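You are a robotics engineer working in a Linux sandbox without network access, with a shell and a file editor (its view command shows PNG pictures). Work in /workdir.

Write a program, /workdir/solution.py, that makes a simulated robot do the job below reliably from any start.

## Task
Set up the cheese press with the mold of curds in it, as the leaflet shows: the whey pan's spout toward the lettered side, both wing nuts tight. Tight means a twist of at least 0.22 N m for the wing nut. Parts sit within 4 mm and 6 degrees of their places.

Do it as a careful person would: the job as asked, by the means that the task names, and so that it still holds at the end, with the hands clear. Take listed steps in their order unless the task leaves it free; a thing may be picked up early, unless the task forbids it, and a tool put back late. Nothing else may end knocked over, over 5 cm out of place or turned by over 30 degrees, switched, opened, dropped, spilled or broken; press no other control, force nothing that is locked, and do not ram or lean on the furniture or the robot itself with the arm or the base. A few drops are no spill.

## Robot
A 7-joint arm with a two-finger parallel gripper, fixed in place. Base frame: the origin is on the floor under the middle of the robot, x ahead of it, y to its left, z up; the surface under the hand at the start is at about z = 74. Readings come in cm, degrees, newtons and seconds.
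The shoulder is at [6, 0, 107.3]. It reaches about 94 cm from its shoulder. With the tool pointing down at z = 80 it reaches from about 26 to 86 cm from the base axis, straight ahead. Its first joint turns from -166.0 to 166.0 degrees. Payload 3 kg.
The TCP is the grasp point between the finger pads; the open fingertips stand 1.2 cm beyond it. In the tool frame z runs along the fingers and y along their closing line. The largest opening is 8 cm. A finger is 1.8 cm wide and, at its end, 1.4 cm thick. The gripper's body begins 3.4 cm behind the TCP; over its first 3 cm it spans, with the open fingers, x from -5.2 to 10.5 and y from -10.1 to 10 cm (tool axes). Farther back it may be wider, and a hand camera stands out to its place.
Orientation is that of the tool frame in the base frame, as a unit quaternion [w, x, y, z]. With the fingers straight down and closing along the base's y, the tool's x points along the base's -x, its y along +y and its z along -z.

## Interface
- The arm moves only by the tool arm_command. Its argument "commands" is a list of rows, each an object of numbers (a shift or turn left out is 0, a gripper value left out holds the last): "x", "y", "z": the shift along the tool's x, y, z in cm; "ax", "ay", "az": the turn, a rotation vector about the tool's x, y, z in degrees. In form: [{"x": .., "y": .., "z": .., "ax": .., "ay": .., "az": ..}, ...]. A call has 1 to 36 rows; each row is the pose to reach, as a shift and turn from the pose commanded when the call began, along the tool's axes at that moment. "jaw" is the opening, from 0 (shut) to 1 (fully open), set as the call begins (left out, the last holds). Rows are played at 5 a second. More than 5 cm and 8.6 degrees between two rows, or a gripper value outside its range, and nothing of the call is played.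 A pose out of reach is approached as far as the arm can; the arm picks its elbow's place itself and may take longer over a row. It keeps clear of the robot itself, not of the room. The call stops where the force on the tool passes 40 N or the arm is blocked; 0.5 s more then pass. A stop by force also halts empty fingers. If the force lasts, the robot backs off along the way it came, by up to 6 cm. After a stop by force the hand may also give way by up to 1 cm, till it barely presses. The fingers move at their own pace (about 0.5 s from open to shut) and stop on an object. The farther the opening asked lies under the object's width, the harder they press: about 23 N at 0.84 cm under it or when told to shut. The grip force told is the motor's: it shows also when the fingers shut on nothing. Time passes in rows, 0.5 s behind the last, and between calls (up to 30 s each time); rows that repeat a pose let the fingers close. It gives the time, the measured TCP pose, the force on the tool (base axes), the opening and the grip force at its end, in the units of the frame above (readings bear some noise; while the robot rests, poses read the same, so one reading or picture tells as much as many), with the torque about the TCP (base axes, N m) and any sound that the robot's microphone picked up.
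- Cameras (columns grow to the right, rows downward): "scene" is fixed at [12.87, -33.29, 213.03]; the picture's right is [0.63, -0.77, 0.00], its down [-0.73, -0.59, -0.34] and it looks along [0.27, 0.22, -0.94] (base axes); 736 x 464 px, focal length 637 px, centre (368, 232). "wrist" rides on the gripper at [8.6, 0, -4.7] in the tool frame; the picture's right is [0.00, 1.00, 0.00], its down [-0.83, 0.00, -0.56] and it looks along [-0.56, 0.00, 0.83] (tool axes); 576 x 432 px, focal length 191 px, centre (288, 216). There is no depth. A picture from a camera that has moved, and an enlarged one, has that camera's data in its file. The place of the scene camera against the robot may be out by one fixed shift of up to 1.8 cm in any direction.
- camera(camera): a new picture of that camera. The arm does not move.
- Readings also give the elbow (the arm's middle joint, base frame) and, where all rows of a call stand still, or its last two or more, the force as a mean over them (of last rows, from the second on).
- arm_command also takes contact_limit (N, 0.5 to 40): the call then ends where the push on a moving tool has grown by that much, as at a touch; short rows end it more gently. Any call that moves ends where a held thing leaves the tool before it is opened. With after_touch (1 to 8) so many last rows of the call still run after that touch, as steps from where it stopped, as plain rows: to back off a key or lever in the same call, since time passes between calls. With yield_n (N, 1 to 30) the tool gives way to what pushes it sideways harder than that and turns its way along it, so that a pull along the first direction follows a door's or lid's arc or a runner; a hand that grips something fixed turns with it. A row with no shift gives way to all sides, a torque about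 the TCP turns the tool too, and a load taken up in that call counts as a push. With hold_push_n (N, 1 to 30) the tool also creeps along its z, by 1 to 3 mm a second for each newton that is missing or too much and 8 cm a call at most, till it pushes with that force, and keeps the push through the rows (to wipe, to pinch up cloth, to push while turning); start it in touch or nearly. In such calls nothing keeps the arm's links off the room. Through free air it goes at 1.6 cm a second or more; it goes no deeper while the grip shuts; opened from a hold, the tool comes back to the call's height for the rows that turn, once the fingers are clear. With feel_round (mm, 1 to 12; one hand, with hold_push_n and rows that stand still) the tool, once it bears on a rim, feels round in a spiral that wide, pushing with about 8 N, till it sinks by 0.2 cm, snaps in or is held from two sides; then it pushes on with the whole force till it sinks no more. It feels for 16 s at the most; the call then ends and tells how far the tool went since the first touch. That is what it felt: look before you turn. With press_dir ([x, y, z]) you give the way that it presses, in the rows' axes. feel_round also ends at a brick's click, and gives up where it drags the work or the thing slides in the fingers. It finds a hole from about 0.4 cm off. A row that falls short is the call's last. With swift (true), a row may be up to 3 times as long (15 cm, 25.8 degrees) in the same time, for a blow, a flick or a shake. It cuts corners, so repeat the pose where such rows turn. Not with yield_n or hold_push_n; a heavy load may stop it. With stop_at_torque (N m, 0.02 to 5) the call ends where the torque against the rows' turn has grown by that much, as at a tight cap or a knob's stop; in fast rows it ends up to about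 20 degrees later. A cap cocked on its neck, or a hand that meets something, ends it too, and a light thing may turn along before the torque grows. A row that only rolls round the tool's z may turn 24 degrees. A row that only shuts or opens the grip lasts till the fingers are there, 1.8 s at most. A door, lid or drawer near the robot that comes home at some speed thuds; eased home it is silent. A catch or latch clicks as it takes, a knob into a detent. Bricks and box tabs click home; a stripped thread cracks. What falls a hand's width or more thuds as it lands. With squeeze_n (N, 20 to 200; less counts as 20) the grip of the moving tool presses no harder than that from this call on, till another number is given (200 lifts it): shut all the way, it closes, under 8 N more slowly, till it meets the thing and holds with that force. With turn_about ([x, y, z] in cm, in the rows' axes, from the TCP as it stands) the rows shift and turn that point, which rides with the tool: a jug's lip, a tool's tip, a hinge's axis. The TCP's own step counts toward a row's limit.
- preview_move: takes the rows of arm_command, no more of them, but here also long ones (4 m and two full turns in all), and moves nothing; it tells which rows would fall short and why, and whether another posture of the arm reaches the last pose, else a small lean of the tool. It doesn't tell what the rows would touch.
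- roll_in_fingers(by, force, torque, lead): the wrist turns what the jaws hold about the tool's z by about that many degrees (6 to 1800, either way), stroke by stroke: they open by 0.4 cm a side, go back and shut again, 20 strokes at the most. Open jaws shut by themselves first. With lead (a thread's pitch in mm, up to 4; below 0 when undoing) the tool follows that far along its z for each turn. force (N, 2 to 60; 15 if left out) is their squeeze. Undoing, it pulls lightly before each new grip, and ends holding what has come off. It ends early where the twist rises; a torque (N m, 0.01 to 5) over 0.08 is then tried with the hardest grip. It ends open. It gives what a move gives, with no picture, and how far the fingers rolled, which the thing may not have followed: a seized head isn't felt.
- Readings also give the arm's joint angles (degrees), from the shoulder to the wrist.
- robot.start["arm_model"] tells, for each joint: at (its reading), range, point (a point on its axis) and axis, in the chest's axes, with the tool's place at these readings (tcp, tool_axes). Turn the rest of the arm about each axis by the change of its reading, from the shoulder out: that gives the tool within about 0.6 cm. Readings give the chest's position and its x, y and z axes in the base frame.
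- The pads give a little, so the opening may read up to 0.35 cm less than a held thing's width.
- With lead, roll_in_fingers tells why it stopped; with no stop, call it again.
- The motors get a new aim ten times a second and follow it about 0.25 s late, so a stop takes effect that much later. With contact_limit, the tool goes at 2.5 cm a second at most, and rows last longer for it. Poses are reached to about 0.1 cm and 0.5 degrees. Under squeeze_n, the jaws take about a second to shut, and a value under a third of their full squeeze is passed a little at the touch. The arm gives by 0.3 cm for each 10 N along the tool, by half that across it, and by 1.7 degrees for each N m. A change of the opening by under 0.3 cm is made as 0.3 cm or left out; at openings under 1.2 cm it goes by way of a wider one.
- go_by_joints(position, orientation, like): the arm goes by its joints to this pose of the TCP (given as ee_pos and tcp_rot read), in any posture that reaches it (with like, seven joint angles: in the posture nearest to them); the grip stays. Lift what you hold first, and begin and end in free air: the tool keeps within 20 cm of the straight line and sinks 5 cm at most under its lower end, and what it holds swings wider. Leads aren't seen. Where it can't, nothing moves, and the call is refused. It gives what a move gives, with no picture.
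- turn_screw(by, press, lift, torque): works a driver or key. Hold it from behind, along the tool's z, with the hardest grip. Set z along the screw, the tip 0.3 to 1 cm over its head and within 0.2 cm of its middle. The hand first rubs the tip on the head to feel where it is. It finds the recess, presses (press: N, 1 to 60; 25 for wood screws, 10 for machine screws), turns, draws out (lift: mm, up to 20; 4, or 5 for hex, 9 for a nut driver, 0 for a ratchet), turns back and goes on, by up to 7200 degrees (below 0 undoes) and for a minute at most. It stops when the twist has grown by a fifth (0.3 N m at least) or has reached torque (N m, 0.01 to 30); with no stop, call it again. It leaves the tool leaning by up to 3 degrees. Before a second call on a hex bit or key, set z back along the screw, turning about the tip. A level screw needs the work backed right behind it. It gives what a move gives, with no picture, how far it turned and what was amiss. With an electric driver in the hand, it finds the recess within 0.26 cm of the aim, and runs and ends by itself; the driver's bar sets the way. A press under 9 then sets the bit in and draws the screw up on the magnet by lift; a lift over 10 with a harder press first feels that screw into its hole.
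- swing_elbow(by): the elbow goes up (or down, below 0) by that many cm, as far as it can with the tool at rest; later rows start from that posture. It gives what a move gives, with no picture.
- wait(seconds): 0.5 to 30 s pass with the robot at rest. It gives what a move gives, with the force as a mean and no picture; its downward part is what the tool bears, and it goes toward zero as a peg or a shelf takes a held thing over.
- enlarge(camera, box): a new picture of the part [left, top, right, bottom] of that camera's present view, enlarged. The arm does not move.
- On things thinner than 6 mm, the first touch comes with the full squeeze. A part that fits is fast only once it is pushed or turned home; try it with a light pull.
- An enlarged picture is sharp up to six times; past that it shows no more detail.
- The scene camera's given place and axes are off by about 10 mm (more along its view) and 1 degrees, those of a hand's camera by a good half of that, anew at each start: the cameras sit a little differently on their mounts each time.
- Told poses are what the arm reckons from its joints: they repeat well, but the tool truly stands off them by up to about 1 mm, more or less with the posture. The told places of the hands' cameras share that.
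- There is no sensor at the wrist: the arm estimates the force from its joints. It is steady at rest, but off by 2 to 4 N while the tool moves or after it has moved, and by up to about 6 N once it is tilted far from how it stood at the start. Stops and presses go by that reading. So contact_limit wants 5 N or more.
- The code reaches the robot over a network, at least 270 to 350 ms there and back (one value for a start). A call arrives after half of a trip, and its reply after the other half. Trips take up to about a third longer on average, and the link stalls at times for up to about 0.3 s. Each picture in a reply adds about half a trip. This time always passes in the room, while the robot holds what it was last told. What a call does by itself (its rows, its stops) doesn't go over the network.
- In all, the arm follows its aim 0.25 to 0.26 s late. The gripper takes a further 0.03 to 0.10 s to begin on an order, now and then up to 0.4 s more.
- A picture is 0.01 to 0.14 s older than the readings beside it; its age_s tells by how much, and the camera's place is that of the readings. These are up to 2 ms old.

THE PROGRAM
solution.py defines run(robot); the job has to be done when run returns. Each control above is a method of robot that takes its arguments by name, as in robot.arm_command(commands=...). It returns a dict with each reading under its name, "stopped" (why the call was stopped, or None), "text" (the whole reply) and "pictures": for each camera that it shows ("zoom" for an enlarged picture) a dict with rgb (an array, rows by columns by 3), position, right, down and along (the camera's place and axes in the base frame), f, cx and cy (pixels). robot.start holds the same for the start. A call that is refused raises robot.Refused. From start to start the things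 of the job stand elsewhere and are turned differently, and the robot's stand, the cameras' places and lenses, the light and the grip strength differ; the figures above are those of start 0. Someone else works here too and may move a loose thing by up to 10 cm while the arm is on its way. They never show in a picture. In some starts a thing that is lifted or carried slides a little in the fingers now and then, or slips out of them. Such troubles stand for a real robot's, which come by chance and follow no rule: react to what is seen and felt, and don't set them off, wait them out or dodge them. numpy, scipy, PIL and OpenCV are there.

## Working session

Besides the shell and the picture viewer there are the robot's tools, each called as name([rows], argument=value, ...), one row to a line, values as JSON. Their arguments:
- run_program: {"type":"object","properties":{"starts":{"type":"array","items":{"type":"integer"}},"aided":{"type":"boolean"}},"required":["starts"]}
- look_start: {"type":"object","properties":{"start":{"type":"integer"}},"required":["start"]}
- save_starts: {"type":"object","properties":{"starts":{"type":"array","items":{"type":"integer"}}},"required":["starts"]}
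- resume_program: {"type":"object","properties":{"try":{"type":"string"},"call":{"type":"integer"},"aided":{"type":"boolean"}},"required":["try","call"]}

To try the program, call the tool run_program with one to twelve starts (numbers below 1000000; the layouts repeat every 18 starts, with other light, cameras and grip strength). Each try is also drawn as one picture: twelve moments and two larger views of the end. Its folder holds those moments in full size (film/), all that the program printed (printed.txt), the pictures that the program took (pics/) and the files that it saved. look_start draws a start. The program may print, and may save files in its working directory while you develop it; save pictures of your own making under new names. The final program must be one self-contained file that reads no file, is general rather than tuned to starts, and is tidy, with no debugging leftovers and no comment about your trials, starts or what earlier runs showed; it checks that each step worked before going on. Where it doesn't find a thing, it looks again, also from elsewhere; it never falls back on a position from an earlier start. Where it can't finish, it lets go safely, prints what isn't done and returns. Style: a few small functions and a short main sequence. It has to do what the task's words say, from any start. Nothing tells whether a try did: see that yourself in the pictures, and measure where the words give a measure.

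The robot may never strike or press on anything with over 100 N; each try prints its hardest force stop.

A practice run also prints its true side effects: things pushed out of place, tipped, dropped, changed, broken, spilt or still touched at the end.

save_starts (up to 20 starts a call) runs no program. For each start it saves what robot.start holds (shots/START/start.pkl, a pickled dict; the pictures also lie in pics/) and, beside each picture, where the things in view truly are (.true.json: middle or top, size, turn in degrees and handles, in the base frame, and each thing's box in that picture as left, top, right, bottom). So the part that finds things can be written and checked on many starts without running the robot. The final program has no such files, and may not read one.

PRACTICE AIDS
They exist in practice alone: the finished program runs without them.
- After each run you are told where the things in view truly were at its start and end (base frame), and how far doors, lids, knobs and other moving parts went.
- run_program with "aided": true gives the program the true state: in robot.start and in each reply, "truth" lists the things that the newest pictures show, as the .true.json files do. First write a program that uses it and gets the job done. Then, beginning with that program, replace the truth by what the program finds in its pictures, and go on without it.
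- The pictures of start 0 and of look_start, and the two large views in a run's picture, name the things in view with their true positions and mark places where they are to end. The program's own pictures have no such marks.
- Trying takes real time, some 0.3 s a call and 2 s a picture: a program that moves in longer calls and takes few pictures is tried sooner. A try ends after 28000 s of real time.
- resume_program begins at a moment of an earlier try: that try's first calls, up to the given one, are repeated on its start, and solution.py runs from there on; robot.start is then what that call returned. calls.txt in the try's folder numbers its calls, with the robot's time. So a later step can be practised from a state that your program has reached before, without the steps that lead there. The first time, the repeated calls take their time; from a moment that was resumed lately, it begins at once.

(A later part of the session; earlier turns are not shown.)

View /workdir/start0/pics/000_scene.png

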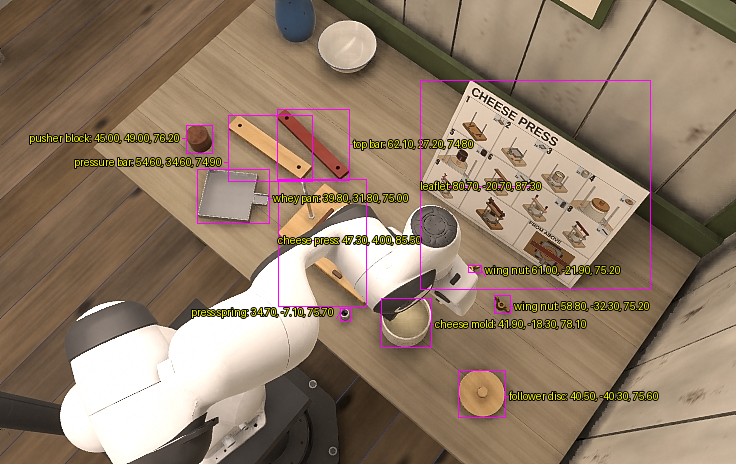

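```bash
cd /workdir; ls runs runs/022_start29 | head -80; cat dev/off.py; grep -v '^   #' runs/022_start29/log.txt | cut -c1-200 | head -150
```

```text
runs:
002_start1
003_start3
003_start4
004_start3
004_start4
005_start4
006_start4
007_start4
008_start3
009_start0
010_start0
011_start0
012_start0
013_start0
014_start0
015_start0
016_start0
017_start0
018_start0
019_start18
019_start19
019_start20
019_start21
019_start22
019_start23
019_start24
019_start25
019_start26
020_start27
020_start28
020_start29
020_start30
020_start31
020_start32
021_start27
022_start28
022_start29
022_start30
022_start31
022_start32
022_start33
022_start34
022_start35
023_start29

runs/022_start29:
calls.txt
cp_find_parts0.pkl
cp_install1.pkl
cp_install10.pkl
cp_install2.pkl
cp_install3.pkl
cp_install4.pkl
cp_install5.pkl
cp_install6.pkl
cp_install7.pkl
cp_install8.pkl
cp_install9.pkl
cp_run_down10.pkl
cp_run_down9.pkl
film
film.png
fits.pkl
log.txt
ov074_035_disc.jpg
ov074_036_disc.jpg
ov096_066_spring.jpg
ov104_077_spring.jpg
pics
printed.txt
solution.py
sv1.pkl
sv2.pkl
sv3.pkl
sv4.pkl
truth_end.pkl
"""Offline access to the sources."""
import glob, pickle, json, os, sys
exec(''.join(open(f).read() for f in sorted(glob.glob('/workdir/dev/src/*.py'))))
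np.set_printoptions(precision=2, suppress=True, linewidth=200)
NAMES = {'cheese press': PRESS, 'whey pan': PAN, 'cheese mold': MOLD, 'follower disc': FOLLOWER, 'pusher block': PUSHER,
         'pressure bar': PRESSURE_BAR, 'press spring': SPRING, 'top bar': TOP_BAR, 'wing nut': NUT}
KINDS = {k.name: k for k in NAMES.values()}
def true_pose(t):
    at = pose(*t['centre'][:2], t['foot_top_z'][0], rz=t['yaw'])
    return at @ pose(0, {'cheese press': -0.25, 'whey pan': 1.65}.get(t['name'], 0))
def load_job(path):
    s = pickle.load(open(path, 'rb'))
    job = Job.__new__(Job)
    job.chain = Chain(s['start']); job.scenery = s['scenery']; job.held = None; job.hold = s['hold']
    job.things = [Thing(KINDS[n], at, seated) for n, at, seated in s['things']]
    job.press = next(t for t in job.things if t.kind is PRESS)
    return job, s
def picture(run, n):
    """The n-th picture (from 1) that the program took."""
    f = [x for x in sorted(glob.glob(f'/workdir/runs/{run}*/pics/*.png')) if '/000_' not in x][n - 1]
    p = json.load(open(f[:-4] + '.json')); p['rgb'] = cv2.imread(f)[..., ::-1].copy()
    return p
def fits(run):
    out = []
    with open(glob.glob(f'/workdir/runs/{run}*/fits.pkl')[0], 'rb') as f:
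        while True:
            try: out.append(pickle.load(f))
            except EOFError: return out
def overlay(view, items, colour=(0, 255, 0)):
    im = np.ascontiguousarray(view.rgb[..., ::-1]).copy()
    for shape, at, others in items:
        pts, _ = view.edges(shape, at, others, 250)
        for u, v in view.pixels(apply(at, pts)):
            cv2.circle(im, (int(u * 16), int(v * 16)), 12, colour, -1, cv2.LINE_AA, 4)
    return im
def survey(path):
    data, truth = pickle.load(open(path, 'rb'))
    uniq = []
    for t in truth:
        if not any(u['name'] == t['name'] and np.linalg.norm(np.subtract(u['centre'], t['centre'])) < 1 for u in uniq): uniq.append(t)
    return [View(p, np.eye(4), 8.0) for p in data], uniq
KINDS['leaflet'] = LEAFLET
def saved(path):
    """A survey saved by the hook: views, known things, truth."""
    s = pickle.load(open(path, 'rb')); views = []
    for v in s['views']:
        p = dict(rgb=cv2.imdecode(v['jpg'], 1), f=v['f'], cx=v['centre'][0] + .5, cy=v['centre'][1] + .5, position=v['told'][:3, 3],
                 right=v['told'][:3, 0], down=v['told'][:3, 1], along=v['told'][:3, 2])
        views.append(View(p, inv(v['told']) @ v['at'], s['width']))
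    return views, [Thing(KINDS[n], at) for n, at in s['known']], s['truth']
def load_job(path):
    s = pickle.load(open(path, 'rb'))
    job = Job.__new__(Job)
    job.chain = Chain(s['start']); job.scenery = s['scenery'].astype(float); job.held = None; job.hold = s['hold']
    job.top = np.unpackbits(s['top'])[:AWAY.size].reshape(AWAY.shape) > 0
    job.things = [Thing(KINDS[n], at, seated) for n, at, seated in s['things']]
    job.press = next(t for t in job.things if t.kind is PRESS); job.tried = collections.Counter()
    return job, s
def plot_job(job, path, extra=()):
    im = np.dstack([job.top * 80] * 3).astype(np.uint8); im = cv2.resize(im, None, fx=2, fy=2)
    for pts, c in [(job.scenery, (0, 0, 255))] + [(apply(t.at, t.kind.shape.cloud), (0, 255, 0)) for t in job.things] + [(p, (255, 255, 0)) for p in extra]:
        ij = ((pts[:, :2] - CHART[0, 0]) / CELL * 2).astype(int); ij = ij[(ij >= 0).all(1) & (ij < im.shape[1::-1]).all(1)]; im[ij[:, 1], ij[:, 0]] = c
    cv2.imwrite(path, im[::-1])
 SURVEY 1
 FIND press [45.04 51.22] -144 err 0.33
 fit p15 cheese press q 0.9 at [44.71 51.02 74.  ] tilt 0.0 moved [-0.01  0.37  0.    0.    0.    0.27] err [-0.24  0.11  0.  ] -0.1 true tilt 0 mount [-0.36 -0.38  0.06 -0.05  0.42 -0.07]
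 fit p15 cheese press q 0.9 at [44.71 51.01 74.  ] tilt 0.0 moved [0.   0.   0.   0.   0.   0.01] err [-0.24  0.11  0.  ] -0.1 true tilt 0 mount [-0.36 -0.38  0.06 -0.05  0.43 -0.07]
 fit p15 cheese press q 0.9 at [44.71 51.02 74.  ] tilt 0.0 moved [ 0. -0.  0.  0.  0. -0.] err [-0.24  0.11  0.  ] -0.1 true tilt 0 mount [-0.36 -0.38  0.06 -0.06  0.43 -0.07]
 fit p15 cheese press q 0.58 at [44.7  51.03 74.  ] tilt 0.0 moved [ 0.    0.02  0.    0.    0.   -0.  ] err [-0.25  0.13  0.  ] 179.9 true tilt 0 mount [-0.37 -0.37  0.07 -0.04  0.43 -0.08]
> find_parts
 SURVEY 2
 FIND leaflet [73.55 62.84] -45 err 99.0
 FIND whey pan [19.66 57.99] -101 err 0.32
 FIND mold [52.47 31.56] 0 err 0.21
 FIND pressure bar [20.98 78.67] 132 err 0.35
 FIND top bar [34.14 75.4 ] 132 err 0.26
 FIND follower disc [60.75  9.34] 0 err 0.15
 FIND pusher block [ 8.6  71.57] 0 err 0.24
 FIND wing nut [68.2  46.69] 141 err 0.28
 FIND wing nut [33.22 64.68] 9 err 0.28
 FIND spring [62.97 42.66] 0 err 0.2
 FIND spring [66.53 24.16] 0 err 0.26
== checkpoint find_parts0 call 55 clock 70.9 real 146
> install 
> reach whey pan g24 seat cost 1.3 sw 0
 fit p37 whey pan q 0.8 at [19.63 58.24 74.  ] tilt 0.0 moved [-0.02 -0.03  0.    0.    0.    0.2 ] err [-0.29  0.05  0.  ] 0.1 true tilt 0
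 fit p38 whey pan q 0.79 at [19.59 58.19 74.  ] tilt 0.0 moved [ 0.06  0.07  0.    0.    0.   -0.  ] err [-0.33  0.    0.  ] 0.1 true tilt 0
 fit p39 whey pan q 0.66 at [19.55 58.25 76.98] tilt 0.14 moved [-0.05  0.05 -0.   -0.12 -0.05  0.02] err [-0.27  0.06 -0.02] 0.0 true tilt 0
 fit p39 whey pan q 0.66 at [19.54 58.25 76.99] tilt 0.13 moved [ 0.1   0.05  0.   -0.12 -1.15  0.01] err [-0.28  0.06 -0.01] 0.0 true tilt 0
> put whey pan g24 seat cost 1.3 sw 0 
!! 115.3 Again: the arm did not arrive (stopped in row 5: the held thing left the tool; the commanded pose is now the measured one). | truth []
> recover
> seek  
 SURVEY 3
 FIND whey pan [17.41 60.04] -97 err 0.23
> reach whey pan g24 seat cost 1.3 sw 0
 fit p47 whey pan q 0.87 at [17.4  60.12 74.  ] tilt 0.0 moved [ 0.01 -0.02  0.    0.    0.    0.14] err [-0.23  0.02  0.  ] 0.0 true tilt 0
 fit p48 whey pan q 0.72 at [17.36 60.08 74.  ] tilt 0.0 moved [ 0.05 -0.04  0.    0.    0.   -0.01] err [-0.28 -0.02  0.  ] 0.0 true tilt 0
 fit p49 whey pan q 0.68 at [17.32 60.08 77.01] tilt 0.09 moved [ 0.01  0.05 -0.02 -0.09  0.01 -0.03] err [-0.22 -0.02  0.01] 0.1 true tilt 0
 fit p49 whey pan q 0.68 at [17.31 60.08 77.01] tilt 0.14 moved [ 0.01  0.05 -0.02 -0.12  0.06 -0.03] err [-0.22 -0.02  0.01] 0.1 true tilt 0
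> put whey pan g24 seat cost 1.3 sw 0 
 fit p50 whey pan q 0.64 at [ 44.72  51.08 103.05] tilt 1.23 moved [-0.05 -0.03 -0.03 -0.66  0.49 -0.18] err [-0.35  0.12  0.15] 0.1 true tilt 1
 fit p50 whey pan q 0.65 at [ 44.72  51.08 103.06] tilt 1.32 moved [-0.05 -0.03 -0.04 -0.72  0.01 -0.16] err [-0.35  0.12  0.16] 0.1 true tilt 1
 fit p51 cheese press q 0.92 at [44.69 51.04 74.  ] tilt 0.0 moved [ 0.   -0.03  0.    0.    0.   -0.03] err [-0.26  0.14  0.  ] -0.1 true tilt 0
 fit p52 cheese press q 0.75 at [44.69 51.11 74.  ] tilt 0.0 moved [-0.04 -0.05  0.    0.    0.    0.16] err [-0.26  0.21  0.  ] 0.0 true tilt 0
 fit p53 whey pan q 0.76 at [44.62 51.13 79.83] tilt 0.22 moved [-0.02  0.04  0.01  0.1   0.12  0.3 ] err [-0.35  0.16  0.13] -0.2 true tilt 0
 fit p53 whey pan q 0.74 at [44.62 51.13 79.83] tilt 0.23 moved [-0.02  0.04  0.01  0.11  0.15  0.29] err [-0.35  0.17  0.13] -0.1 true tilt 0
seat whey pan 0.08
 fit p54 whey pan q 0.66 at [44.72 51.12 77.38] tilt 0.0 moved [-0.03  0.01  0.    0.    0.   -0.24] err [-0.25  0.15 -0.02] 0.1 true tilt 0
== checkpoint install1 call 101 clock 162.3 real 221
> install 
> reach mold g0 seat cost 0.0 sw 0
 fit p55 cheese mold q 0.93 at [52.34 31.57 74.  ] tilt 0.0 moved [0.   0.01 0.   0.   0.   0.  ] err [-0.26  0.17  0.  ] -0.0 true tilt 0
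 fit p56 cheese mold q 0.92 at [52.33 31.57 74.  ] tilt 0.0 moved [-0.01 -0.    0.    0.    0.    0.  ] err [-0.27  0.17  0.  ] -0.0 true tilt 0
!! 183.1 Again: the arm did not arrive (stopped in row 3: the held thing left the tool; the commanded pose is now the measured one). | truth []
> recover
> seek  
 SURVEY 4
 FIND mold [52.31 31.23] 0 err 0.24
> reach mold g0 seat cost 0.0 sw 0
 fit p64 cheese mold q 0.9 at [52.28 31.26 74.  ] tilt 0.0 moved [-0.03  0.03  0.    0.    0.    0.  ] err [-0.22  0.16  0.  ] -0.0 true tilt 0
 fit p65 cheese mold q 0.94 at [52.25 31.29 74.  ] tilt 0.0 moved [-0.03  0.03  0.    0.    0.    0.  ] err [-0.25  0.19  0.  ] -0.0 true tilt 0
 fit p66 cheese mold q 0.84 at [52.22 31.19 76.91] tilt 0.72 moved [ 0.04  0.04  0.03  0.71  0.02 -0.57] err [-0.18  0.19  0.11] -0.0 true tilt 1
 fit p66 cheese mold q 0.59 at [52.23 31.21 76.91] tilt 1.47 moved [ 0.04  0.01 -0.09  0.42 -0.24  0.01] err [-0.17  0.21  0.11] -0.0 true tilt 1
> put mold g0 seat cost 0.0 sw 0 
 fit p67 cheese mold q 0.84 at [ 44.78  50.93 103.19] tilt 0.04 moved [ 0.02 -0.16 -0.12 -0.36 -0.16 -0.41] err [-0.32  0.13 -0.01] -0.0 true tilt 0
 fit p67 cheese mold q 0.83 at [ 44.79  50.92 103.2 ] tilt 0.06 moved [ 0.05 -0.17  0.02 -0.32  0.62 -0.26] err [-0.31  0.12 -0.  ] 0.0 true tilt 0
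 fit p68 cheese press q 0.85 at [44.7  51.03 74.  ] tilt 0.0 moved [ 0.03  0.07  0.    0.    0.   -0.06] err [-0.25  0.13  0.  ] -0.0 true tilt 0
 fit p69 cheese press q 0.81 at [44.69 51.05 74.  ] tilt 0.0 moved [-0.   -0.03  0.    0.    0.    0.01] err [-0.26  0.15  0.  ] -0.0 true tilt 0
 fit p70 cheese mold q 0.82 at [44.8  51.01 81.24] tilt 0.06 moved [-0.   -0.01 -0.01  0.    0.01 -0.05] err [-0.3   0.11  0.04] -0.0 true tilt 0
 fit p70 cheese mold q 0.83 at [44.8  51.01 81.24] tilt 0.06 moved [-0.01 -0.01 -0.01  0.    0.01 -0.17] err [-0.3   0.11  0.04] -0.0 true tilt 0
seat mold 0.01
 fit p71 cheese mold q 0.82 at [44.7 51.  77.8] tilt 0.0 moved [-0.    0.05  0.    0.    0.    0.  ] err [-0.3  0.2  0. ] 0.0 true tilt 0
== checkpoint install2 call 145 clock 223.8 real 281
> install 
> reach follower disc g0 seat cost 0.0 sw 0
 fit p72 follower disc q 0.92 at [60.66  9.38 74.  ] tilt 0.0 moved [-0.    0.03  0.    0.    0.    0.  ] err [-0.14  0.18  0.  ] -0.0 true tilt 0
 fit p73 follower disc q 0.86 at [60.62  9.4  74.  ] tilt 0.0 moved [-0.04  0.02  0.    0.    0.    0.  ] err [-0.18  0.2   0.  ] -0.0 true tilt 0
 fit p74 follower disc q 0.54 at [60.62  9.42 76.98] tilt 0.12 moved [-0.01  0.03  0.02  0.11  0.04 -0.06] err [-0.18  0.22 -0.02] 0.0 true tilt 0
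 fit p74 follower disc q 0.53 at [60.62  9.42 76.98] tilt 0.13 moved [-0.01  0.03  0.02  0.13  0.02 -0.22] err [-0.18  0.22 -0.02] 0.0 true tilt 0
> put follower disc g0 seat cost 0.0 sw 0 
 fit p75 follower disc q 0.57 at [ 44.55  51.   103.04] tilt 0.36 moved [ 0.09  0.13 -0.01 -0.06  0.19 -0.12] err [-0.25  0.1  -0.06] 0.0 true tilt 0
 fit p75 follower disc q 0.58 at [ 44.55  50.99 103.04] tilt 0.36 moved [ 0.08  0.13 -0.16 -0.03  3.28 -0.44] err [-0.25  0.09 -0.06] 0.0 true tilt 0
 fit p76 cheese press q 0.92 at [44.68 51.04 74.  ] tilt 0.0 moved [0.01 0.01 0.   0.   0.   0.03] err [-0.27  0.13  0.  ] 0.0 true tilt 0
 fit p77 cheese press q 0.92 at [44.66 51.08 74.  ] tilt 0.0 moved [ 0.   -0.05  0.    0.    0.    0.04] err [-0.3   0.17  0.  ] 0.0 true tilt 0
 fit p78 follower disc q 0.62 at [44.72 51.05 87.44] tilt 0.38 moved [ 0.01  0.    0.03  0.06 -0.11  0.  ] err [-0.28  0.15 -0.06] -0.0 true tilt 0
 fit p78 follower disc q 0.62 at [44.72 51.05 87.43] tilt 0.4 moved [ 0.01  0.01  0.03  0.08 -0.12  0.02] err [-0.28  0.15 -0.07] -0.0 true tilt 0
seat follower disc -0.04
 fit p79 follower disc q 0.83 at [44.67 51.   83.15] tilt 0.0 moved [-0.01 -0.02  0.    0.    0.    0.  ] err [-0.23  0.1  -0.05] -0.0 true tilt 0
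== checkpoint install3 call 168 clock 261.3 real 312
> install 
> reach pusher block g0 seat cost 0.0 sw 0
 fit p80 pusher block q 0.85 at [ 8.59 71.74 74.  ] tilt 0.0 moved [-0.01  0.04  0.    0.    0.    0.  ] err [-0.21  0.04  0.  ] -0.0 true tilt 0
 fit p81 pusher block q 0.87 at [ 8.55 71.74 74.  ] tilt 0.0 moved [-0.04  0.01  0.    0.    0.    0.  ] err [-0.25  0.04  0.  ] -0.0 true tilt 0
 fit p82 pusher block q 1.0 at [ 8.5  71.72 76.98] tilt 0.13 moved [ 0.01  0.04  0.02 -0.13  0.03  0.15] err [-0.3   0.02 -0.02] -0.0 true tilt 0
 fit p82 pusher block q 1.0 at [ 8.5  71.72 76.98] tilt 0.13 moved [ 0.01  0.04  0.02 -0.13  0.03  0.46] err [-0.3   0.02 -0.02] -0.0 true tilt 0
> put pusher block g0 seat cost 0.0 sw 0 
 fit p83 pusher block q 0.98 at [ 44.6   50.98 102.98] tilt 0.14 moved [-0.    0.03  0.02 -0.09  0.1  -0.06] err [-0.3   0.18 -0.02] 0.0 true tilt 0
 fit p83 pusher block q 0.98 at [ 44.6   50.98 102.98] tilt 0.16 moved [-0.    0.02  0.02 -0.1   0.12  0.4 ] err [-0.3   0.18 -0.02] 0.0 true tilt 0
 fit p84 cheese press q 0.9 at [44.69 51.06 74.  ] tilt 0.0 moved [-0.01  0.03  0.    0.    0.   -0.05] err [-0.27  0.15  0.  ] -0.0 true tilt 0
 fit p85 cheese press q 0.88 at [44.64 51.06 74.  ] tilt 0.0 moved [ 0.03 -0.03  0.    0.    0.    0.14] err [-0.31  0.16  0.  ] 0.1 true tilt 0
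 fit p86 pusher block q 0.89 at [44.76 50.99 88.03] tilt 0.18 moved [ 0.01 -0.   -0.02  0.    0.03 -0.01] err [-0.24  0.09 -0.07] -0.0 true tilt 0
 fit p86 pusher block q 0.88 at [44.75 50.99 88.03] tilt 0.17 moved [ 0.01 -0.   -0.02 -0.01  0.03 -0.03] err [-0.25  0.09 -0.07] 0.0 true tilt 0
seat pusher block -0.3
 fit p87 pusher block q 0.76 at [44.72 50.92 84.63] tilt 0.0 moved [-0.01 -0.02  0.    0.    0.   -0.  ] err [-0.28  0.12  0.03] -0.0 true tilt 0
== checkpoint install4 call 193 clock 301.5 real 342
> install 
> reach pressure bar g1 seat cost 1.1 sw -25
 fit p88 pressure bar q 1.0 at [21.05 78.77 74.  ] tilt 0.0 moved [ 0.03  0.01  0.    0.    0.   -0.14] err [-0.25 -0.03  0.  ] 0.2 true tilt 0
 fit p89 pressure bar q 0.94 at [21.01 78.87 74.  ] tilt 0.0 moved [-0.   -0.04  0.    0.    0.   -0.  ] err [-0.29  0.07  0.  ] 0.2 true tilt 0
 fit p90 pressure bar q 0.94 at [20.99 78.92 77.03] tilt 0.36 moved [ 0.06  0.03  0.01  0.09 -0.34  0.09] err [-0.31  0.12  0.03] 0.1 true tilt 0
 fit p90 pressure bar q 0.94 at [20.99 78.92 77.04] tilt 0.47 moved [ 0.07  0.03 -0.    0.11 -0.45  0.12] err [-0.31  0.12  0.04] 0.1 true tilt 0
> put pressure bar g1 seat cost 1.1 sw -25 
 fit p91 pressure bar q 0.69 at [ 44.61  51.05 102.99] tilt 1.01 moved [-0.04  0.02  0.11  0.49 -0.33 -0.28] err [-0.29  0.15  0.39] 0.3 true tilt 1
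 fit p91 pressure bar q 0.83 at [ 44.61  51.   102.72] tilt 0.67 moved [-0.02 -0.03  0.05  0.18  0.38 -0.1 ] err [-0.29  0.1   0.12] 0.0 true tilt 1
 fit p92 cheese press q 0.93 at [44.72 51.04 74.  ] tilt 0.0 moved [-0.05  0.07  0.    0.    0.   -0.1 ] err [-0.23  0.14  0.  ] 0.0 true tilt 0
 fit p93 cheese press q 1.0 at [44.69 51.07 74.  ] tilt 0.0 moved [ 0.01 -0.04  0.    0.    0.   -0.05] err [-0.26  0.17  0.  ] -0.0 true tilt 0
 fit p94 pressure bar q 0.83 at [44.7 51.1 98.7] tilt 0.44 moved [ 0.02 -0.01 -0.01 -0.03 -0.01  0.03] err [-0.3  0.2  0.1] 0.0 true tilt 0
 fit p94 pressure bar q 0.83 at [44.7 51.1 98.7] tilt 0.46 moved [ 0.02 -0.01 -0.01 -0.03 -0.05  0.03] err [-0.3  0.2  0.1] 0.0 true tilt 0
seat pressure bar -0.01
 fit p95 pressure bar q 0.84 at [44.76 51.09 89.  ] tilt 0.0 moved [ 0.03  0.03  0.    0.    0.   -0.02] err [-0.24  0.19  0.  ] -0.0 true tilt 0
== checkpoint install5 call 218 clock 348.6 real 383
> install 
> reach spring g0 seat cost 0.0 sw 0
 fit p96 press spring q 0.43 at [62.87 42.57 74.  ] tilt 0.0 moved [0.02 0.04 0.   0.   0.   0.  ] err [-0.23  0.07  0.  ] 0.0 true tilt 0
 fit p97 press spring q 0.75 at [62.85 42.61 74.  ] tilt 0.0 moved [-0.01  0.04  0.    0.    0.    0.  ] err [-0.25  0.11  0.  ] 0.0 true tilt 0
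 fit p98 press spring q 0.87 at [62.84 42.59 77.01] tilt 0.21 moved [ 0.03 -0.01 -0.01 -0.21  0.01  0.07] err [-0.26  0.19  0.01] -0.0 true tilt 0
 fit p98 press spring q 0.87 at [62.84 42.59 77.01] tilt 0.23 moved [ 0.48 -0.01 -0.31 -0.23 -0.    0.4 ] err [-0.26  0.19  0.01] 0.0 true tilt 0
> put spring g0 seat cost 0.0 sw 0 
 fit p99 press spring q 0.94 at [ 52.36  56.66 103.03] tilt 0.44 moved [-0.02 -0.03 -0.03 -0.19 -0.05  0.07] err [-0.34  0.16  0.03] -0.0 true tilt 1
 fit p99 press spring q 0.7 at [ 52.78  57.59 103.09] tilt 20.73 moved [ 0.11 -0.04 -0.03 -0.21 -6.75 -0.18] err [0.08 1.09 0.09] 0.0 true tilt 1
 fit p100 cheese press q 0.93 at [44.72 51.05 74.  ] tilt 0.0 moved [-0.01  0.03  0.    0.    0.    0.02] err [-0.23  0.15  0.  ] 0.0 true tilt 0
 fit p101 cheese press q 0.94 at [44.68 51.03 74.  ] tilt 0.0 moved [ 0.04 -0.    0.    0.    0.   -0.03] err [-0.27  0.13  0.  ] -0.0 true tilt 0
 fit p102 press spring q 0.95 at [52.43 56.6  98.67] tilt 0.13 moved [-0.01 -0.01 -0.01 -0.05  0.11  0.04] err [-0.27  0.1  -0.03] 0.0 true tilt 0
 fit p102 press spring q 0.95 at [52.43 56.6  98.67] tilt 0.11 moved [ 0.29 -0.01 -0.16 -0.08  0.13  0.18] err [-0.27  0.1  -0.03] 0.0 true tilt 0
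seat spring -0.3
 fit p103 press spring q 0.83 at [52.33 56.57 90.8 ] tilt 0.0 moved [ 0.05  0.06  0.    0.    0.   -0.  ] err [-0.27  0.17  0.  ] 0.0 true tilt 0
== checkpoint install6 call 241 clock 383.2 real 413
> install 
> reach spring g0 seat cost 0.0 sw 0
 fit p104 press spring q 0.52 at [66.41 24.13 74.  ] tilt 0.0 moved [0.09 0.06 0.   0.   0.   0.  ] err [-0.19  0.23  0.  ] 0.0 true tilt 0
 fit p105 press spring q 0.66 at [66.36 24.12 74.  ] tilt 0.0 moved [ 0.05 -0.01  0.    0.    0.    0.  ] err [-0.24  0.22  0.  ] 0.0 true tilt 0
 fit p106 press spring q 0.87 at [66.35 24.14 76.97] tilt 0.21 moved [ 0.01  0.01  0.03 -0.14 -0.16  0.  ] err [-0.25  0.24 -0.03] 0.0 true tilt 0
 fit p106 press spring q 0.83 at [66.65 24.38 76.86] tilt 2.49 moved [ 0.23  0.04 -0.14  0.8  -2.36 -0.05] err [ 0.05  0.48 -0.14] -0.0 true tilt 0
> put spring g0 seat cost 0.0 sw 0 
 fit p107 press spring q 0.95 at [ 36.91  45.4  103.05] tilt 1.2 moved [ 0.06  0.04 -0.05 -0.18 -0.99  0.07] err [-0.29  0.1  -0.05] -0.0 true tilt 0
 fit p107 press spring q 0.79 at [ 36.92  46.54 102.63] tilt 6.43 moved [ 0.    0.1  -0.07 -1.37  0.9  -1.28] err [-0.28  1.24 -0.47] -0.0 true tilt 0
 fit p108 cheese press q 0.85 at [44.66 51.05 74.  ] tilt 0.0 moved [ 0.01 -0.03  0.    0.    0.    0.04] err [-0.29  0.15  0.  ] 0.0 true tilt 0
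 fit p109 cheese press q 0.88 at [44.68 51.03 74.  ] tilt 0.0 moved [-0.    0.02  0.    0.    0.   -0.02] err [-0.28  0.13  0.  ] -0.0 true tilt 0
 fit p110 press spring q 0.93 at [37.01 45.42 98.65] tilt 0.29 moved [-0.   -0.03  0.02 -0.5  -0.19 -0.01] err [-0.19  0.02 -0.05] 0.0 true tilt 1
 fit p110 press spring q 0.89 at [37.02 45.43 98.62] tilt 0.67 moved [ 0.37  0.   -0.26  0.01  0.63  0.15] err [-0.18  0.03 -0.08] 0.0 true tilt 1
seat spring -0.3
 fit p111 press spring q 0.8 at [37.01 45.44 90.8 ] tilt 0.0 moved [ 0.01  0.07  0.    0.    0.   -0.  ] err [-0.29  0.04  0.  ] 0.0 true tilt 0
```

```bash
cd /workdir; grep -n 'start_nut' runs/022_start29/log.txt | head; awk '/> start_nut/{c++} c==1' runs/022_start29/log.txt | cut -c1-230 | head -60; grep 'TQ' runs/023_start29/log.txt | cut -c1-260 | head -30
```

```text
353:> start_nut wing nut g0 seat cost 0.1 sw 0 
437:> start_nut wing nut g0 seat cost 0.4 sw 25 
> start_nut wing nut g0 seat cost 0.1 sw 0 
   #302 485s arm 10 [  0.05  -0.07 -26.09  -0.    -0.     0.  ]  -> [ 33.36  64.57 105.07] F [ 0.5 -0.7 -0.9] M [0.13 0.1  0.03] w 4.64 43.0 [ 66  29   2  81  -1  70 -30]  
   #303 489s arm 15 [ 10.7  -17.92   0.06  -0.19  -0.    67.04]  -> [ 52.57  56.36 105.  ] F [-1.3  0.6 -1.1] M [-0.23 -0.11  0.03] w 4.64 43.0 [ 57  36 -10  70   6  74  17]  
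 fit p123 wing nut q 0.87 at [ 52.39  56.48 102.95] tilt 0.35 moved [ 0.01 -0.15  0.05  0.03  0.42  0.25] err [-0.31  0.18 -0.05] -0.4 true tilt 1
 fit p123 wing nut q 0.9 at [ 52.4   56.48 102.94] tilt 0.88 moved [ 0.6  -0.13 -0.37  0.33 -1.81  0.97] err [-0.3   0.18 -0.06] -1.2 true tilt 1
 fit p124 cheese press q 0.95 at [44.69 51.04 74.  ] tilt 0.0 moved [ 0.02 -0.02  0.    0.    0.    0.04] err [-0.27  0.13  0.  ] 0.0 true tilt 0
   #306 492s arm 2 [-0.04  0.13  3.83  0.2  -0.28 -0.11]  -> [ 52.49  56.46 101.24] F [-0.6  0.1 -0.8] M [ 0.02 -0.11  0.05] w 4.64 42.8 16  
   #307 493s arm 1 [0.   0.   0.   0.   0.   0.17]  -> [ 52.52  56.47 101.13] F [-0.7  0.1 -0.2] M [ 0.07 -0.1   0.15] w 4.64 42.8 16  
   #309 496s arm 9 [   0.      0.      0.      0.      0.   -179.94]  -> [ 52.5   56.44 101.14] F [ 2.2 -0.6 -1.7] M [-0.03  0.21  0.17] w 4.64 42.9 [  38   38   18   74  -11   70 -154]  
 fit p126 other q 0.69 at [52.39 56.67 97.05] tilt 0.0 moved [ 0.05 -0.02 -0.08  0.    0.   -0.  ]
 fit p127 wing nut q 0.9 at [52.44 56.52 99.18] tilt 0.49 moved [ 0.   -0.01  0.01  0.03  0.01 -0.09] err [-0.16  0.22 -0.02] -0.0 true tilt 0
 fit p127 wing nut q 0.9 at [52.44 56.52 99.18] tilt 0.57 moved [ 0.   -0.01  0.01  0.07  0.08 -0.09] err [-0.16  0.22 -0.02] -0.0 true tilt 0
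   #312 498s arm 2 [ 0.05 -0.16  1.73 -0.28 -0.4  -0.  ]  -> [52.48 56.68 99.47] F [ 0.6 -0.5  0.5] M [ 0.01 -0.03  0.08] w 4.64 42.8 -154  
   #313 500s arm 4 [ 0.01 -0.    1.3  -0.   -0.   -0.  ] {'contact_limit': 7} -> [52.52 56.61 98.49] F [ 1.  -3.4  4.9] M [-0.06  0.02  0.1 ] w 4.64 43.1 -154  
seat wing nut 0.04
   #314 505s arm 17 [  0.     0.     0.06   0.     0.   180.  ] {'stop_at_torque': 0.35} -> [52.46 56.56 98.44] F [-0.3 -2.4  3.6] M [-0.11  0.06  0.25] w 4.64 43.0 [ 60  39 -13  76   9  67  16]  
   #315 507s arm 2 [0. 0. 0. 0. 0. 0.] {'jaw': 0.85} -> [52.46 56.56 98.45] F [ 0.5  0.4 -0.9] M [-0.11  0.01  0.24] w 6.85 0.0 16  
== checkpoint install9 call 315 clock 506.7 real 523
> run_down  
> turn_nut  
   #316 509s arm 9 [   0.      0.      0.      0.      0.   -179.48]  -> [52.49 56.66 98.03] F [-1.6 -0.4  0. ] M [-0.06 -0.13  0.01] w 6.85 0.0 [  38   40   18   76  -13   66 -153]  
 fit p128 wing nut q 0.92 at [52.51 56.7  96.44] tilt 0.0 moved [ 0.03  0.01 -0.02  0.    0.   -1.54] err [-0.09  0.2   0.04] -0.3 true tilt 0
   #318 511s arm 1 [ 0.06  0.09 -0.34  0.32 -0.1  -0.7 ]  -> [52.57 56.53 98.42] F [-1.  -0.3  0. ] M [-0.14 -0.08 -0.07] w 6.85 0.1 -154  
   #319 513s arm 2 [0. 0. 0. 0. 0. 0.] {'jaw': 0.0} -> [52.55 56.57 98.43] F [-0.8 -0.3  0. ] M [-0.09 -0.1  -0.01] w 4.64 43.2 -154  
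   #320 520s arm 18 [  0.     0.     0.07   0.     0.   192.  ] {'stop_at_torque': 0.35} -> [52.47 56.57 98.36] F [-3.8 -1.2 -0.4] M [-0.04 -0.1   0.14] w 4.64 43.5 [ 60  39 -14  75   9  67  28]  
   #321 522s arm 2 [0. 0. 0. 0. 0. 0.] {'jaw': 0.85} -> [52.48 56.57 98.36] F [-0.5  1.3 -0.5] M [-0.07 -0.07  0.13] w 6.85 0.0 28  
> turn_nut  
   #322 524s arm 10 [   0.    0.    0.    0.    0. -180.]  -> [52.54 56.57 98.4 ] F [ 0.8 -0.5  0.3] M [-0.12  0.    0.07] w 6.85 0.0 [  39   40   17   75  -12   67 -143]  
 fit p129 wing nut q 0.91 at [52.5  56.67 96.33] tilt 0.0 moved [-0.02  0.02 -0.04  0.    0.   -0.31] err [-0.1   0.17 -0.07] 0.4 true tilt 0
   #324 526s arm 1 [0.05 0.03 0.06 0.27 0.2  0.36]  -> [52.61 56.61 98.3 ] F [ 0.4 -0.6  0. ] M [0.05 0.02 0.14] w 6.85 0.0 -142  
   #325 528s arm 2 [0. 0. 0. 0. 0. 0.] {'jaw': 0.0} -> [52.6  56.6  98.31] F [ 0.5 -0.7  0.4] M [0.07 0.08 0.15] w 4.64 43.4 -142  
   #326 532s arm 16 [  0.     0.     0.06   0.     0.   168.  ] {'stop_at_torque': 0.35} -> [52.4  56.51 98.23] F [-4.4 -3.6 -0.5] M [-0.12  0.07  0.08] w 4.64 43.0 [ 58  38 -10  76   7  66  17]  
   #327 534s arm 2 [0. 0. 0. 0. 0. 0.] {'jaw': 0.85} -> [52.39 56.52 98.23] F [ 1.9 -0.3 -0.7] M [ 0.09  0.19 -0.05] w 6.85 0.0 17  
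> turn_nut  
   #328 536s arm 10 [   0.    0.    0.    0.    0. -180.]  -> [52.6  56.62 98.18] F [ 1.  -1.6 -1.6] M [0.11 0.06 0.  ] w 6.85 0.0 [  36   40   20   76  -14   66 -153]  
 fit p130 wing nut q 0.93 at [52.51 56.7  96.31] tilt 0.0 moved [-0.03  0.03  0.04  0.    0.    2.08] err [-0.09  0.2   0.01] 0.2 true tilt 0
   #330 538s arm 1 [ 0.01 -0.01 -0.06 -0.16 -0.29  0.08]  -> [52.57 56.61 98.29] F [ 0.6 -1.  -1.4] M [ 0.08 -0.08  0.1 ] w 6.85 0.1 -153  
   #331 540s arm 2 [0. 0. 0. 0. 0. 0.] {'jaw': 0.0} -> [52.58 56.63 98.29] F [ 0.7 -1.1 -1.2] M [ 0.11 -0.08  0.1 ] w 4.64 43.4 -153  
   #332 544s arm 17 [  0.     0.     0.06   0.     0.   180.  ] {'stop_at_torque': 0.35} -> [52.42 56.52 98.25] F [-6.5 -5.3 -0.8] M [ 0.   -0.19  0.03] w 4.64 42.9 [57 39 -9 76  6 67 18]  
   #333 546s arm 2 [0. 0. 0. 0. 0. 0.] {'jaw': 0.85} -> [52.41 56.53 98.25] F [ 0.1 -1.8 -1.1] M [0.12 0.02 0.01] w 6.85 0.1 18  
> turn_nut  
   #334 548s arm 10 [   0.    0.    0.    0.    0. -180.]  -> [52.68 56.57 98.2 ] F [ 1.6 -1.4 -0.6] M [0.09 0.22 0.01] w 6.85 0.0 [  35   40   21   75  -14   67 -153]  
 fit p131 wing nut q 0.92 at [52.51 56.72 96.26] tilt 0.0 moved [ 0.01 -0.01  0.01  0.    0.   -0.52] err [-0.19  0.22 -0.04] -0.3 true tilt 0
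   #336 550s arm 1 [-0.02 -0.08  0.01 -0.16  0.32  0.64]  -> [52.61 56.65 98.2 ] F [ 1.5 -2.2 -0.9] M [0.19 0.06 0.16] w 6.85 0.1 -152  
   #337 552s arm 2 [0. 0. 0. 0. 0. 0.] {'jaw': 0.0} -> [52.62 56.63 98.18] F [ 1.3 -2.  -0.8] M [ 0.11 -0.02  0.13] w 4.64 42.6 -152  
   #338 556s arm 17 [  0.     0.     0.06   0.     0.   180.  ] {'stop_at_torque': 0.35} -> [52.42 56.54 98.11] F [-3.4 -7.8 -0.6] M [0.05 0.14 0.01] w 4.64 42.4 [56 38 -8 76  5 66 19]  
   #339 558s arm 2 [0. 0. 0. 0. 0. 0.] {'jaw': 0.85} -> [52.42 56.54 98.12] F [ 0.7 -1.7 -0.6] M [0.1  0.   0.02] w 6.85 0.1 19  
> turn_nut  
   #340 561s arm 10 [   0.    0.    0.    0.    0. -180.]  -> [52.57 56.6  98.15] F [-1.2 -1.  -0.9] M [ 0.1  -0.25  0.21] w 6.85 0.0 [  35   40   22   76  -16   67 -151]  
 fit p132 wing nut q 0.93 at [52.52 56.72 96.19] tilt 0.0 moved [ 0.    0.01 -0.01  0.    0.   -0.28] err [-0.18  0.22 -0.01] 0.4 true tilt 0
   #342 562s arm 1 [ 0.05  0.02  0.06  0.22 -0.18 -0.01]  -> [52.66 56.66 98.12] F [-0.2 -1.3 -1. ] M [ 0.07 -0.09  0.17] w 6.85 0.1 -151  
   #343 564s arm 2 [0. 0. 0. 0. 0. 0.] {'jaw': 0.0} -> [52.66 56.65 98.13] F [-0.4 -1.3 -1.2] M [ 0.04 -0.16  0.11] w 4.64 42.7 -151  
   #344 568s arm 17 [  0.     0.     0.06   0.     0.   180.  ] {'stop_at_torque': 0.35} -> [52.42 56.53 98.07] F [-6.9 -6.3  0.9] M [-0.02 -0.23  0.04] w 4.64 43.2 [55 38 -6 76  4 66 20]  
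   #345 571s arm 2 [0. 0. 0. 0. 0. 0.] {'jaw': 0.85} -> [52.42 56.53 98.07] F [-0.6 -1.3  0.1] M [ 0.18 -0.1   0.  ] w 6.85 0.1 20  
> turn_nut  
   #346 573s arm 9 [   0.    0.    0.    0.    0. -180.]  -> [52.64 56.64 98.06] F [-0.7 -0.2 -0.8] M [-0.2  -0.22  0.09] w 6.85 0.1 [  34   41   24   75  -16   67 -151]  
 fit p133 wing nut q 0.93 at [52.57 56.74 96.11] tilt 0.0 moved [-0.01  0.05 -0.02  0.    0.   -0.31] err [-0.13  0.24  0.01] 0.1 true tilt 0
   #348 575s arm 1 [ 0.01  0.07  0.01 -0.14  0.13  0.62]  -> [52.71 56.58 98.06] F [-0.8  0.5 -0.6] M [-0.21 -0.01  0.  ] w 6.85 0.1 -151  
   #349 577s arm 2 [0. 0. 0. 0. 0. 0.] {'jaw': 0.0} -> [52.67 56.65 98.06] F [-0.8  0.2 -1. ] M [-0.19 -0.11  0.08] w 4.64 42.6 -151  
   #350 582s arm 17 [  0.     0.     0.06   0.     0.   180.  ] {'stop_at_torque': 0.35} -> [52.51 56.54 98.  ] F [-6.8 -5.6 -1.2] M [-0.09 -0.2  -0.05] w 4.64 43.5 [55 38 -6 76  4 66 20]  
TQ 0 37 [(-0.02, 3.07, ''), (-0.01, 3.07, ''), (-0.12, 3.01, ''), (-0.05, 3.01, '')] dM 0.01 dF [-0.6  0.2  0. ] true 51.0 [95.9, 98.3] [(-144.0, 0), (36.0, 0)]
TQ 1 53 [(-0.1, 3.04, ''), (-0.05, 3.01, ''), (-0.11, 3.04, ''), (0.09, 3.04, '')] dM 0.06 dF [-1.   1.7  0.1] true 49.0 [96.0, 98.4] [(-144.0, 0), (36.0, 0)]
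TQ 2 53 [(0.06, 3.07, ''), (0.19, 3.1, ''), (0.17, 3.04, ''), (0.25, 3.04, '')] dM 0.02 dF [-0.1  0.   0. ] true -19.0 [96.0, 98.4] [(-144.0, 0), (36.0, 0)]
TQ 2 53 [(-0.04, 3.04, ''), (0.0, 3.01, ''), (0.0, 3.01, ''), (0.16, 3.01, '')] dM 0.01 dF [-0.2  0.1  0. ] true -79.0 [95.9, 98.3] [(-144.0, 0), (36.0, 0)]
TQ 2 53 [(-0.07, 3.01, ''), (0.1, 3.01, ''), (-0.05, 3.01, ''), (-0.08, 3.01, '')] dM 0.01 dF [-0.3  0.   0. ] true -139.0 [95.9, 98.3] [(-144.0, 0), (36.0, 0)]
TQ 3 37 [(-0.17, 3.01, ''), (-0.11, 3.01, ''), (-0.16, 3.01, ''), (-0.12, 3.01, '')] dM 0.03 dF [-0.2  0.2 -0.1] true -16.0 [95.9, 98.3] [(-144.0, 0), (36.0, 0)]
TQ 3 37 [(-0.13, 3.01, ''), (-0.11, 3.01, ''), (0.14, 3.01, ''), (0.0, 3.01, '')] dM 0.06 dF [-0.5 -0.4 -0.2] true -76.0 [95.9, 98.3] [(-144.0, 0), (36.0, 0)]
TQ 3 37 [(-0.02, 3.01, ''), (0.0, 3.01, ''), (-0.02, 3.04, ''), (0.05, 3.01, '')] dM 0.03 dF [-0.6  0.7  0. ] true -138.0 [95.8, 98.2] [(-144.0, 0), (36.0, 0)]
TQ 4 37 [(-0.15, 3.04, ''), (-0.04, 3.04, ''), (-0.11, 3.04, ''), (0.05, 3.04, '')] dM 0.03 dF [ 0.1 -0.4 -0.1] true 154.0 [95.8, 98.2] [(-144.0, 0), (36.0, 0)]
TQ 4 37 [(0.13, 3.04, ''), (0.13, 3.04, ''), (0.06, 3.04, ''), (0.08, 3.04, '')] dM 0.04 dF [-1.8 -0.7 -0.1] true 92.0 [95.8, 98.2] [(-144.0, 0), (36.0, 0)]
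TQ 4 37 [(0.06, 3.04, ''), (-0.04, 3.07, ''), (0.02, 3.04, ''), (-0.16, 3.04, '')] dM -0.03 dF [-1.2  0.9  0. ] true 33.0 [95.8, 98.2] [(-144.0, 0), (36.0, 0)]
TQ 5 53 [(0.01, 3.07, ''), (-0.07, 3.1, ''), (0.03, 3.01, ''), (0.04, 3.04, '')] dM 0.07 dF [-0.3  0.5 -0.1] true 153.0 [95.9, 98.3] [(-144.0, 0), (36.0, 0)]
TQ 5 53 [(0.01, 3.04, ''), (0.21, 3.04, ''), (0.07, 3.04, ''), (0.19, 3.04, '')] dM 0.03 dF [-0.2 -0.3  0.1] true 93.0 [95.9, 98.3] [(-144.0, 0), (36.0, 0)]
TQ 5 53 [(-0.12, 3.04, ''), (-0.17, 3.04, ''), (-0.2, 3.04, ''), (-0.07, 3.04, '')] dM 0.01 dF [0.1 0.  0.2] true 34.0 [95.8, 98.2] [(-144.0, 0), (36.0, 0)]
TQ 6 53 [(0.06, 3.04, ''), (-0.15, 2.98, ''), (0.0, 2.98, ''), (-0.02, 2.98, '')] dM 0.01 dF [ 0.3 -0.4 -0.1] true -35.0 [95.8, 98.2] [(-144.0, 0), (36.0, 0)]
TQ 6 53 [(0.0, 2.98, ''), (0.15, 2.98, ''), (0.13, 2.98, ''), (0.03, 2.98, '')] dM 0.01 dF [-0.1 -0.1  0.1] true -95.0 [95.8, 98.2] [(-144.0, 0), (36.0, 0)]
TQ 6 53 [(0.0, 2.98, ''), (0.05, 2.98, ''), (-0.01, 2.98, ''), (0.02, 2.98, '')] dM 0.08 dF [-0.2 -0.1  0. ] true -154.0 [95.8, 98.2] [(-144.0, 0), (36.0, 0)]
TQ 7 37 [(0.07, 3.01, ''), (0.15, 2.98, ''), (0.02, 3.01, ''), (0.28, 3.01, '')] dM 0.05 dF [ 0.1 -0.2 -0.1] true -34.0 [95.8, 98.2] [(-144.0, 0), (36.0, 0)]
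TQ 7 37 [(-0.09, 3.01, ''), (-0.05, 3.01, ''), (0.02, 3.04, ''), (-0.03, 3.04, '')] dM 0.05 dF [-2.5 -2.1  0.9] true -94.0 [95.7, 98.1] [(-144.0, 0), (36.0, 0)]
TQ 8 37 [(-0.09, 2.75, ''), (-0.05, 2.75, ''), (-0.03, 2.75, ''), (0.01, 2.75, '')] dM 0.19 dF [-1.8  2.4 -1. ] true -164.0 [95.7, 98.1] [(-144.0, 0), (36.0, 0)]
TQ 9 52 [(0.21, 2.78, ''), (0.26, 3.14, ''), (0.09, 3.14, ''), (0.14, 3.14, '')] dM 0.07 dF [-0.1  0.   0.1] true 139.0 [95.8, 98.2] [(-144.0, 0), (36.0, 0)]
TQ 9 52 [(0.11, 3.1, ''), (0.12, 3.14, ''), (0.22, 3.17, ''), (0.24, 3.17, '')] dM 0.1 dF [-0.3  0.  -0.1] true 80.0 [95.7, 98.1] [(-144.0, 0), (36.0, 0)]
TQ 10 53 [(0.01, 2.98, ''), (0.04, 3.01, ''), (0.16, 3.01, ''), (0.3, 2.94, 'S')] dM 0.36 dF [ 0.9 -2.4  0.7] true 30.0 [95.7, 98.1] [(-146.0, 0), (34.0, 0)]
TQ 11 37 [(0.18, 3.01, ''), (0.21, 3.04, ''), (0.29, 3.04, ''), (0.03, 2.72, 'S')] dM 0.13 dF [ 1.  -0.6  0. ] true 146.0 [95.7, 98.1] [(-151.0, 0), (29.0, 0)]
TQ 12 37 [(0.38, 2.91, 'S')] dM 0.33 dF [ 1.8  1.  -0.3] true 144.0 [95.7, 98.1] [(-153.0, 0), (27.0, 0)]
TQ 13 53 [(0.05, 3.14, ''), (-0.03, 3.14, ''), (0.14, 3.1, ''), (0.04, 2.82, 'S')] dM 0.3 dF [-3.9 -9.   0.6] true 18.0 [95.7, 98.1] [(-157.0, 0), (22.0, 0)]
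TQ 14 52 [(0.15, 3.07, ''), (0.26, 3.04, ''), (0.18, 3.1, 'S')] dM 0.06 dF [-2.8 -7.8  1.9] true 13.0 [95.7, 98.1] [(-162.0, 0), (18.0, 0)]
TQ 15 37 [(0.15, 2.98, ''), (0.36, 2.98, ''), (0.33, 2.94, ''), (0.27, 2.88, '')] dM 0.21 dF [-14.5  -4.6   6.1] true 145.0 [95.7, 98.1] [(-168.0, 0), (12.0, 0)]
```

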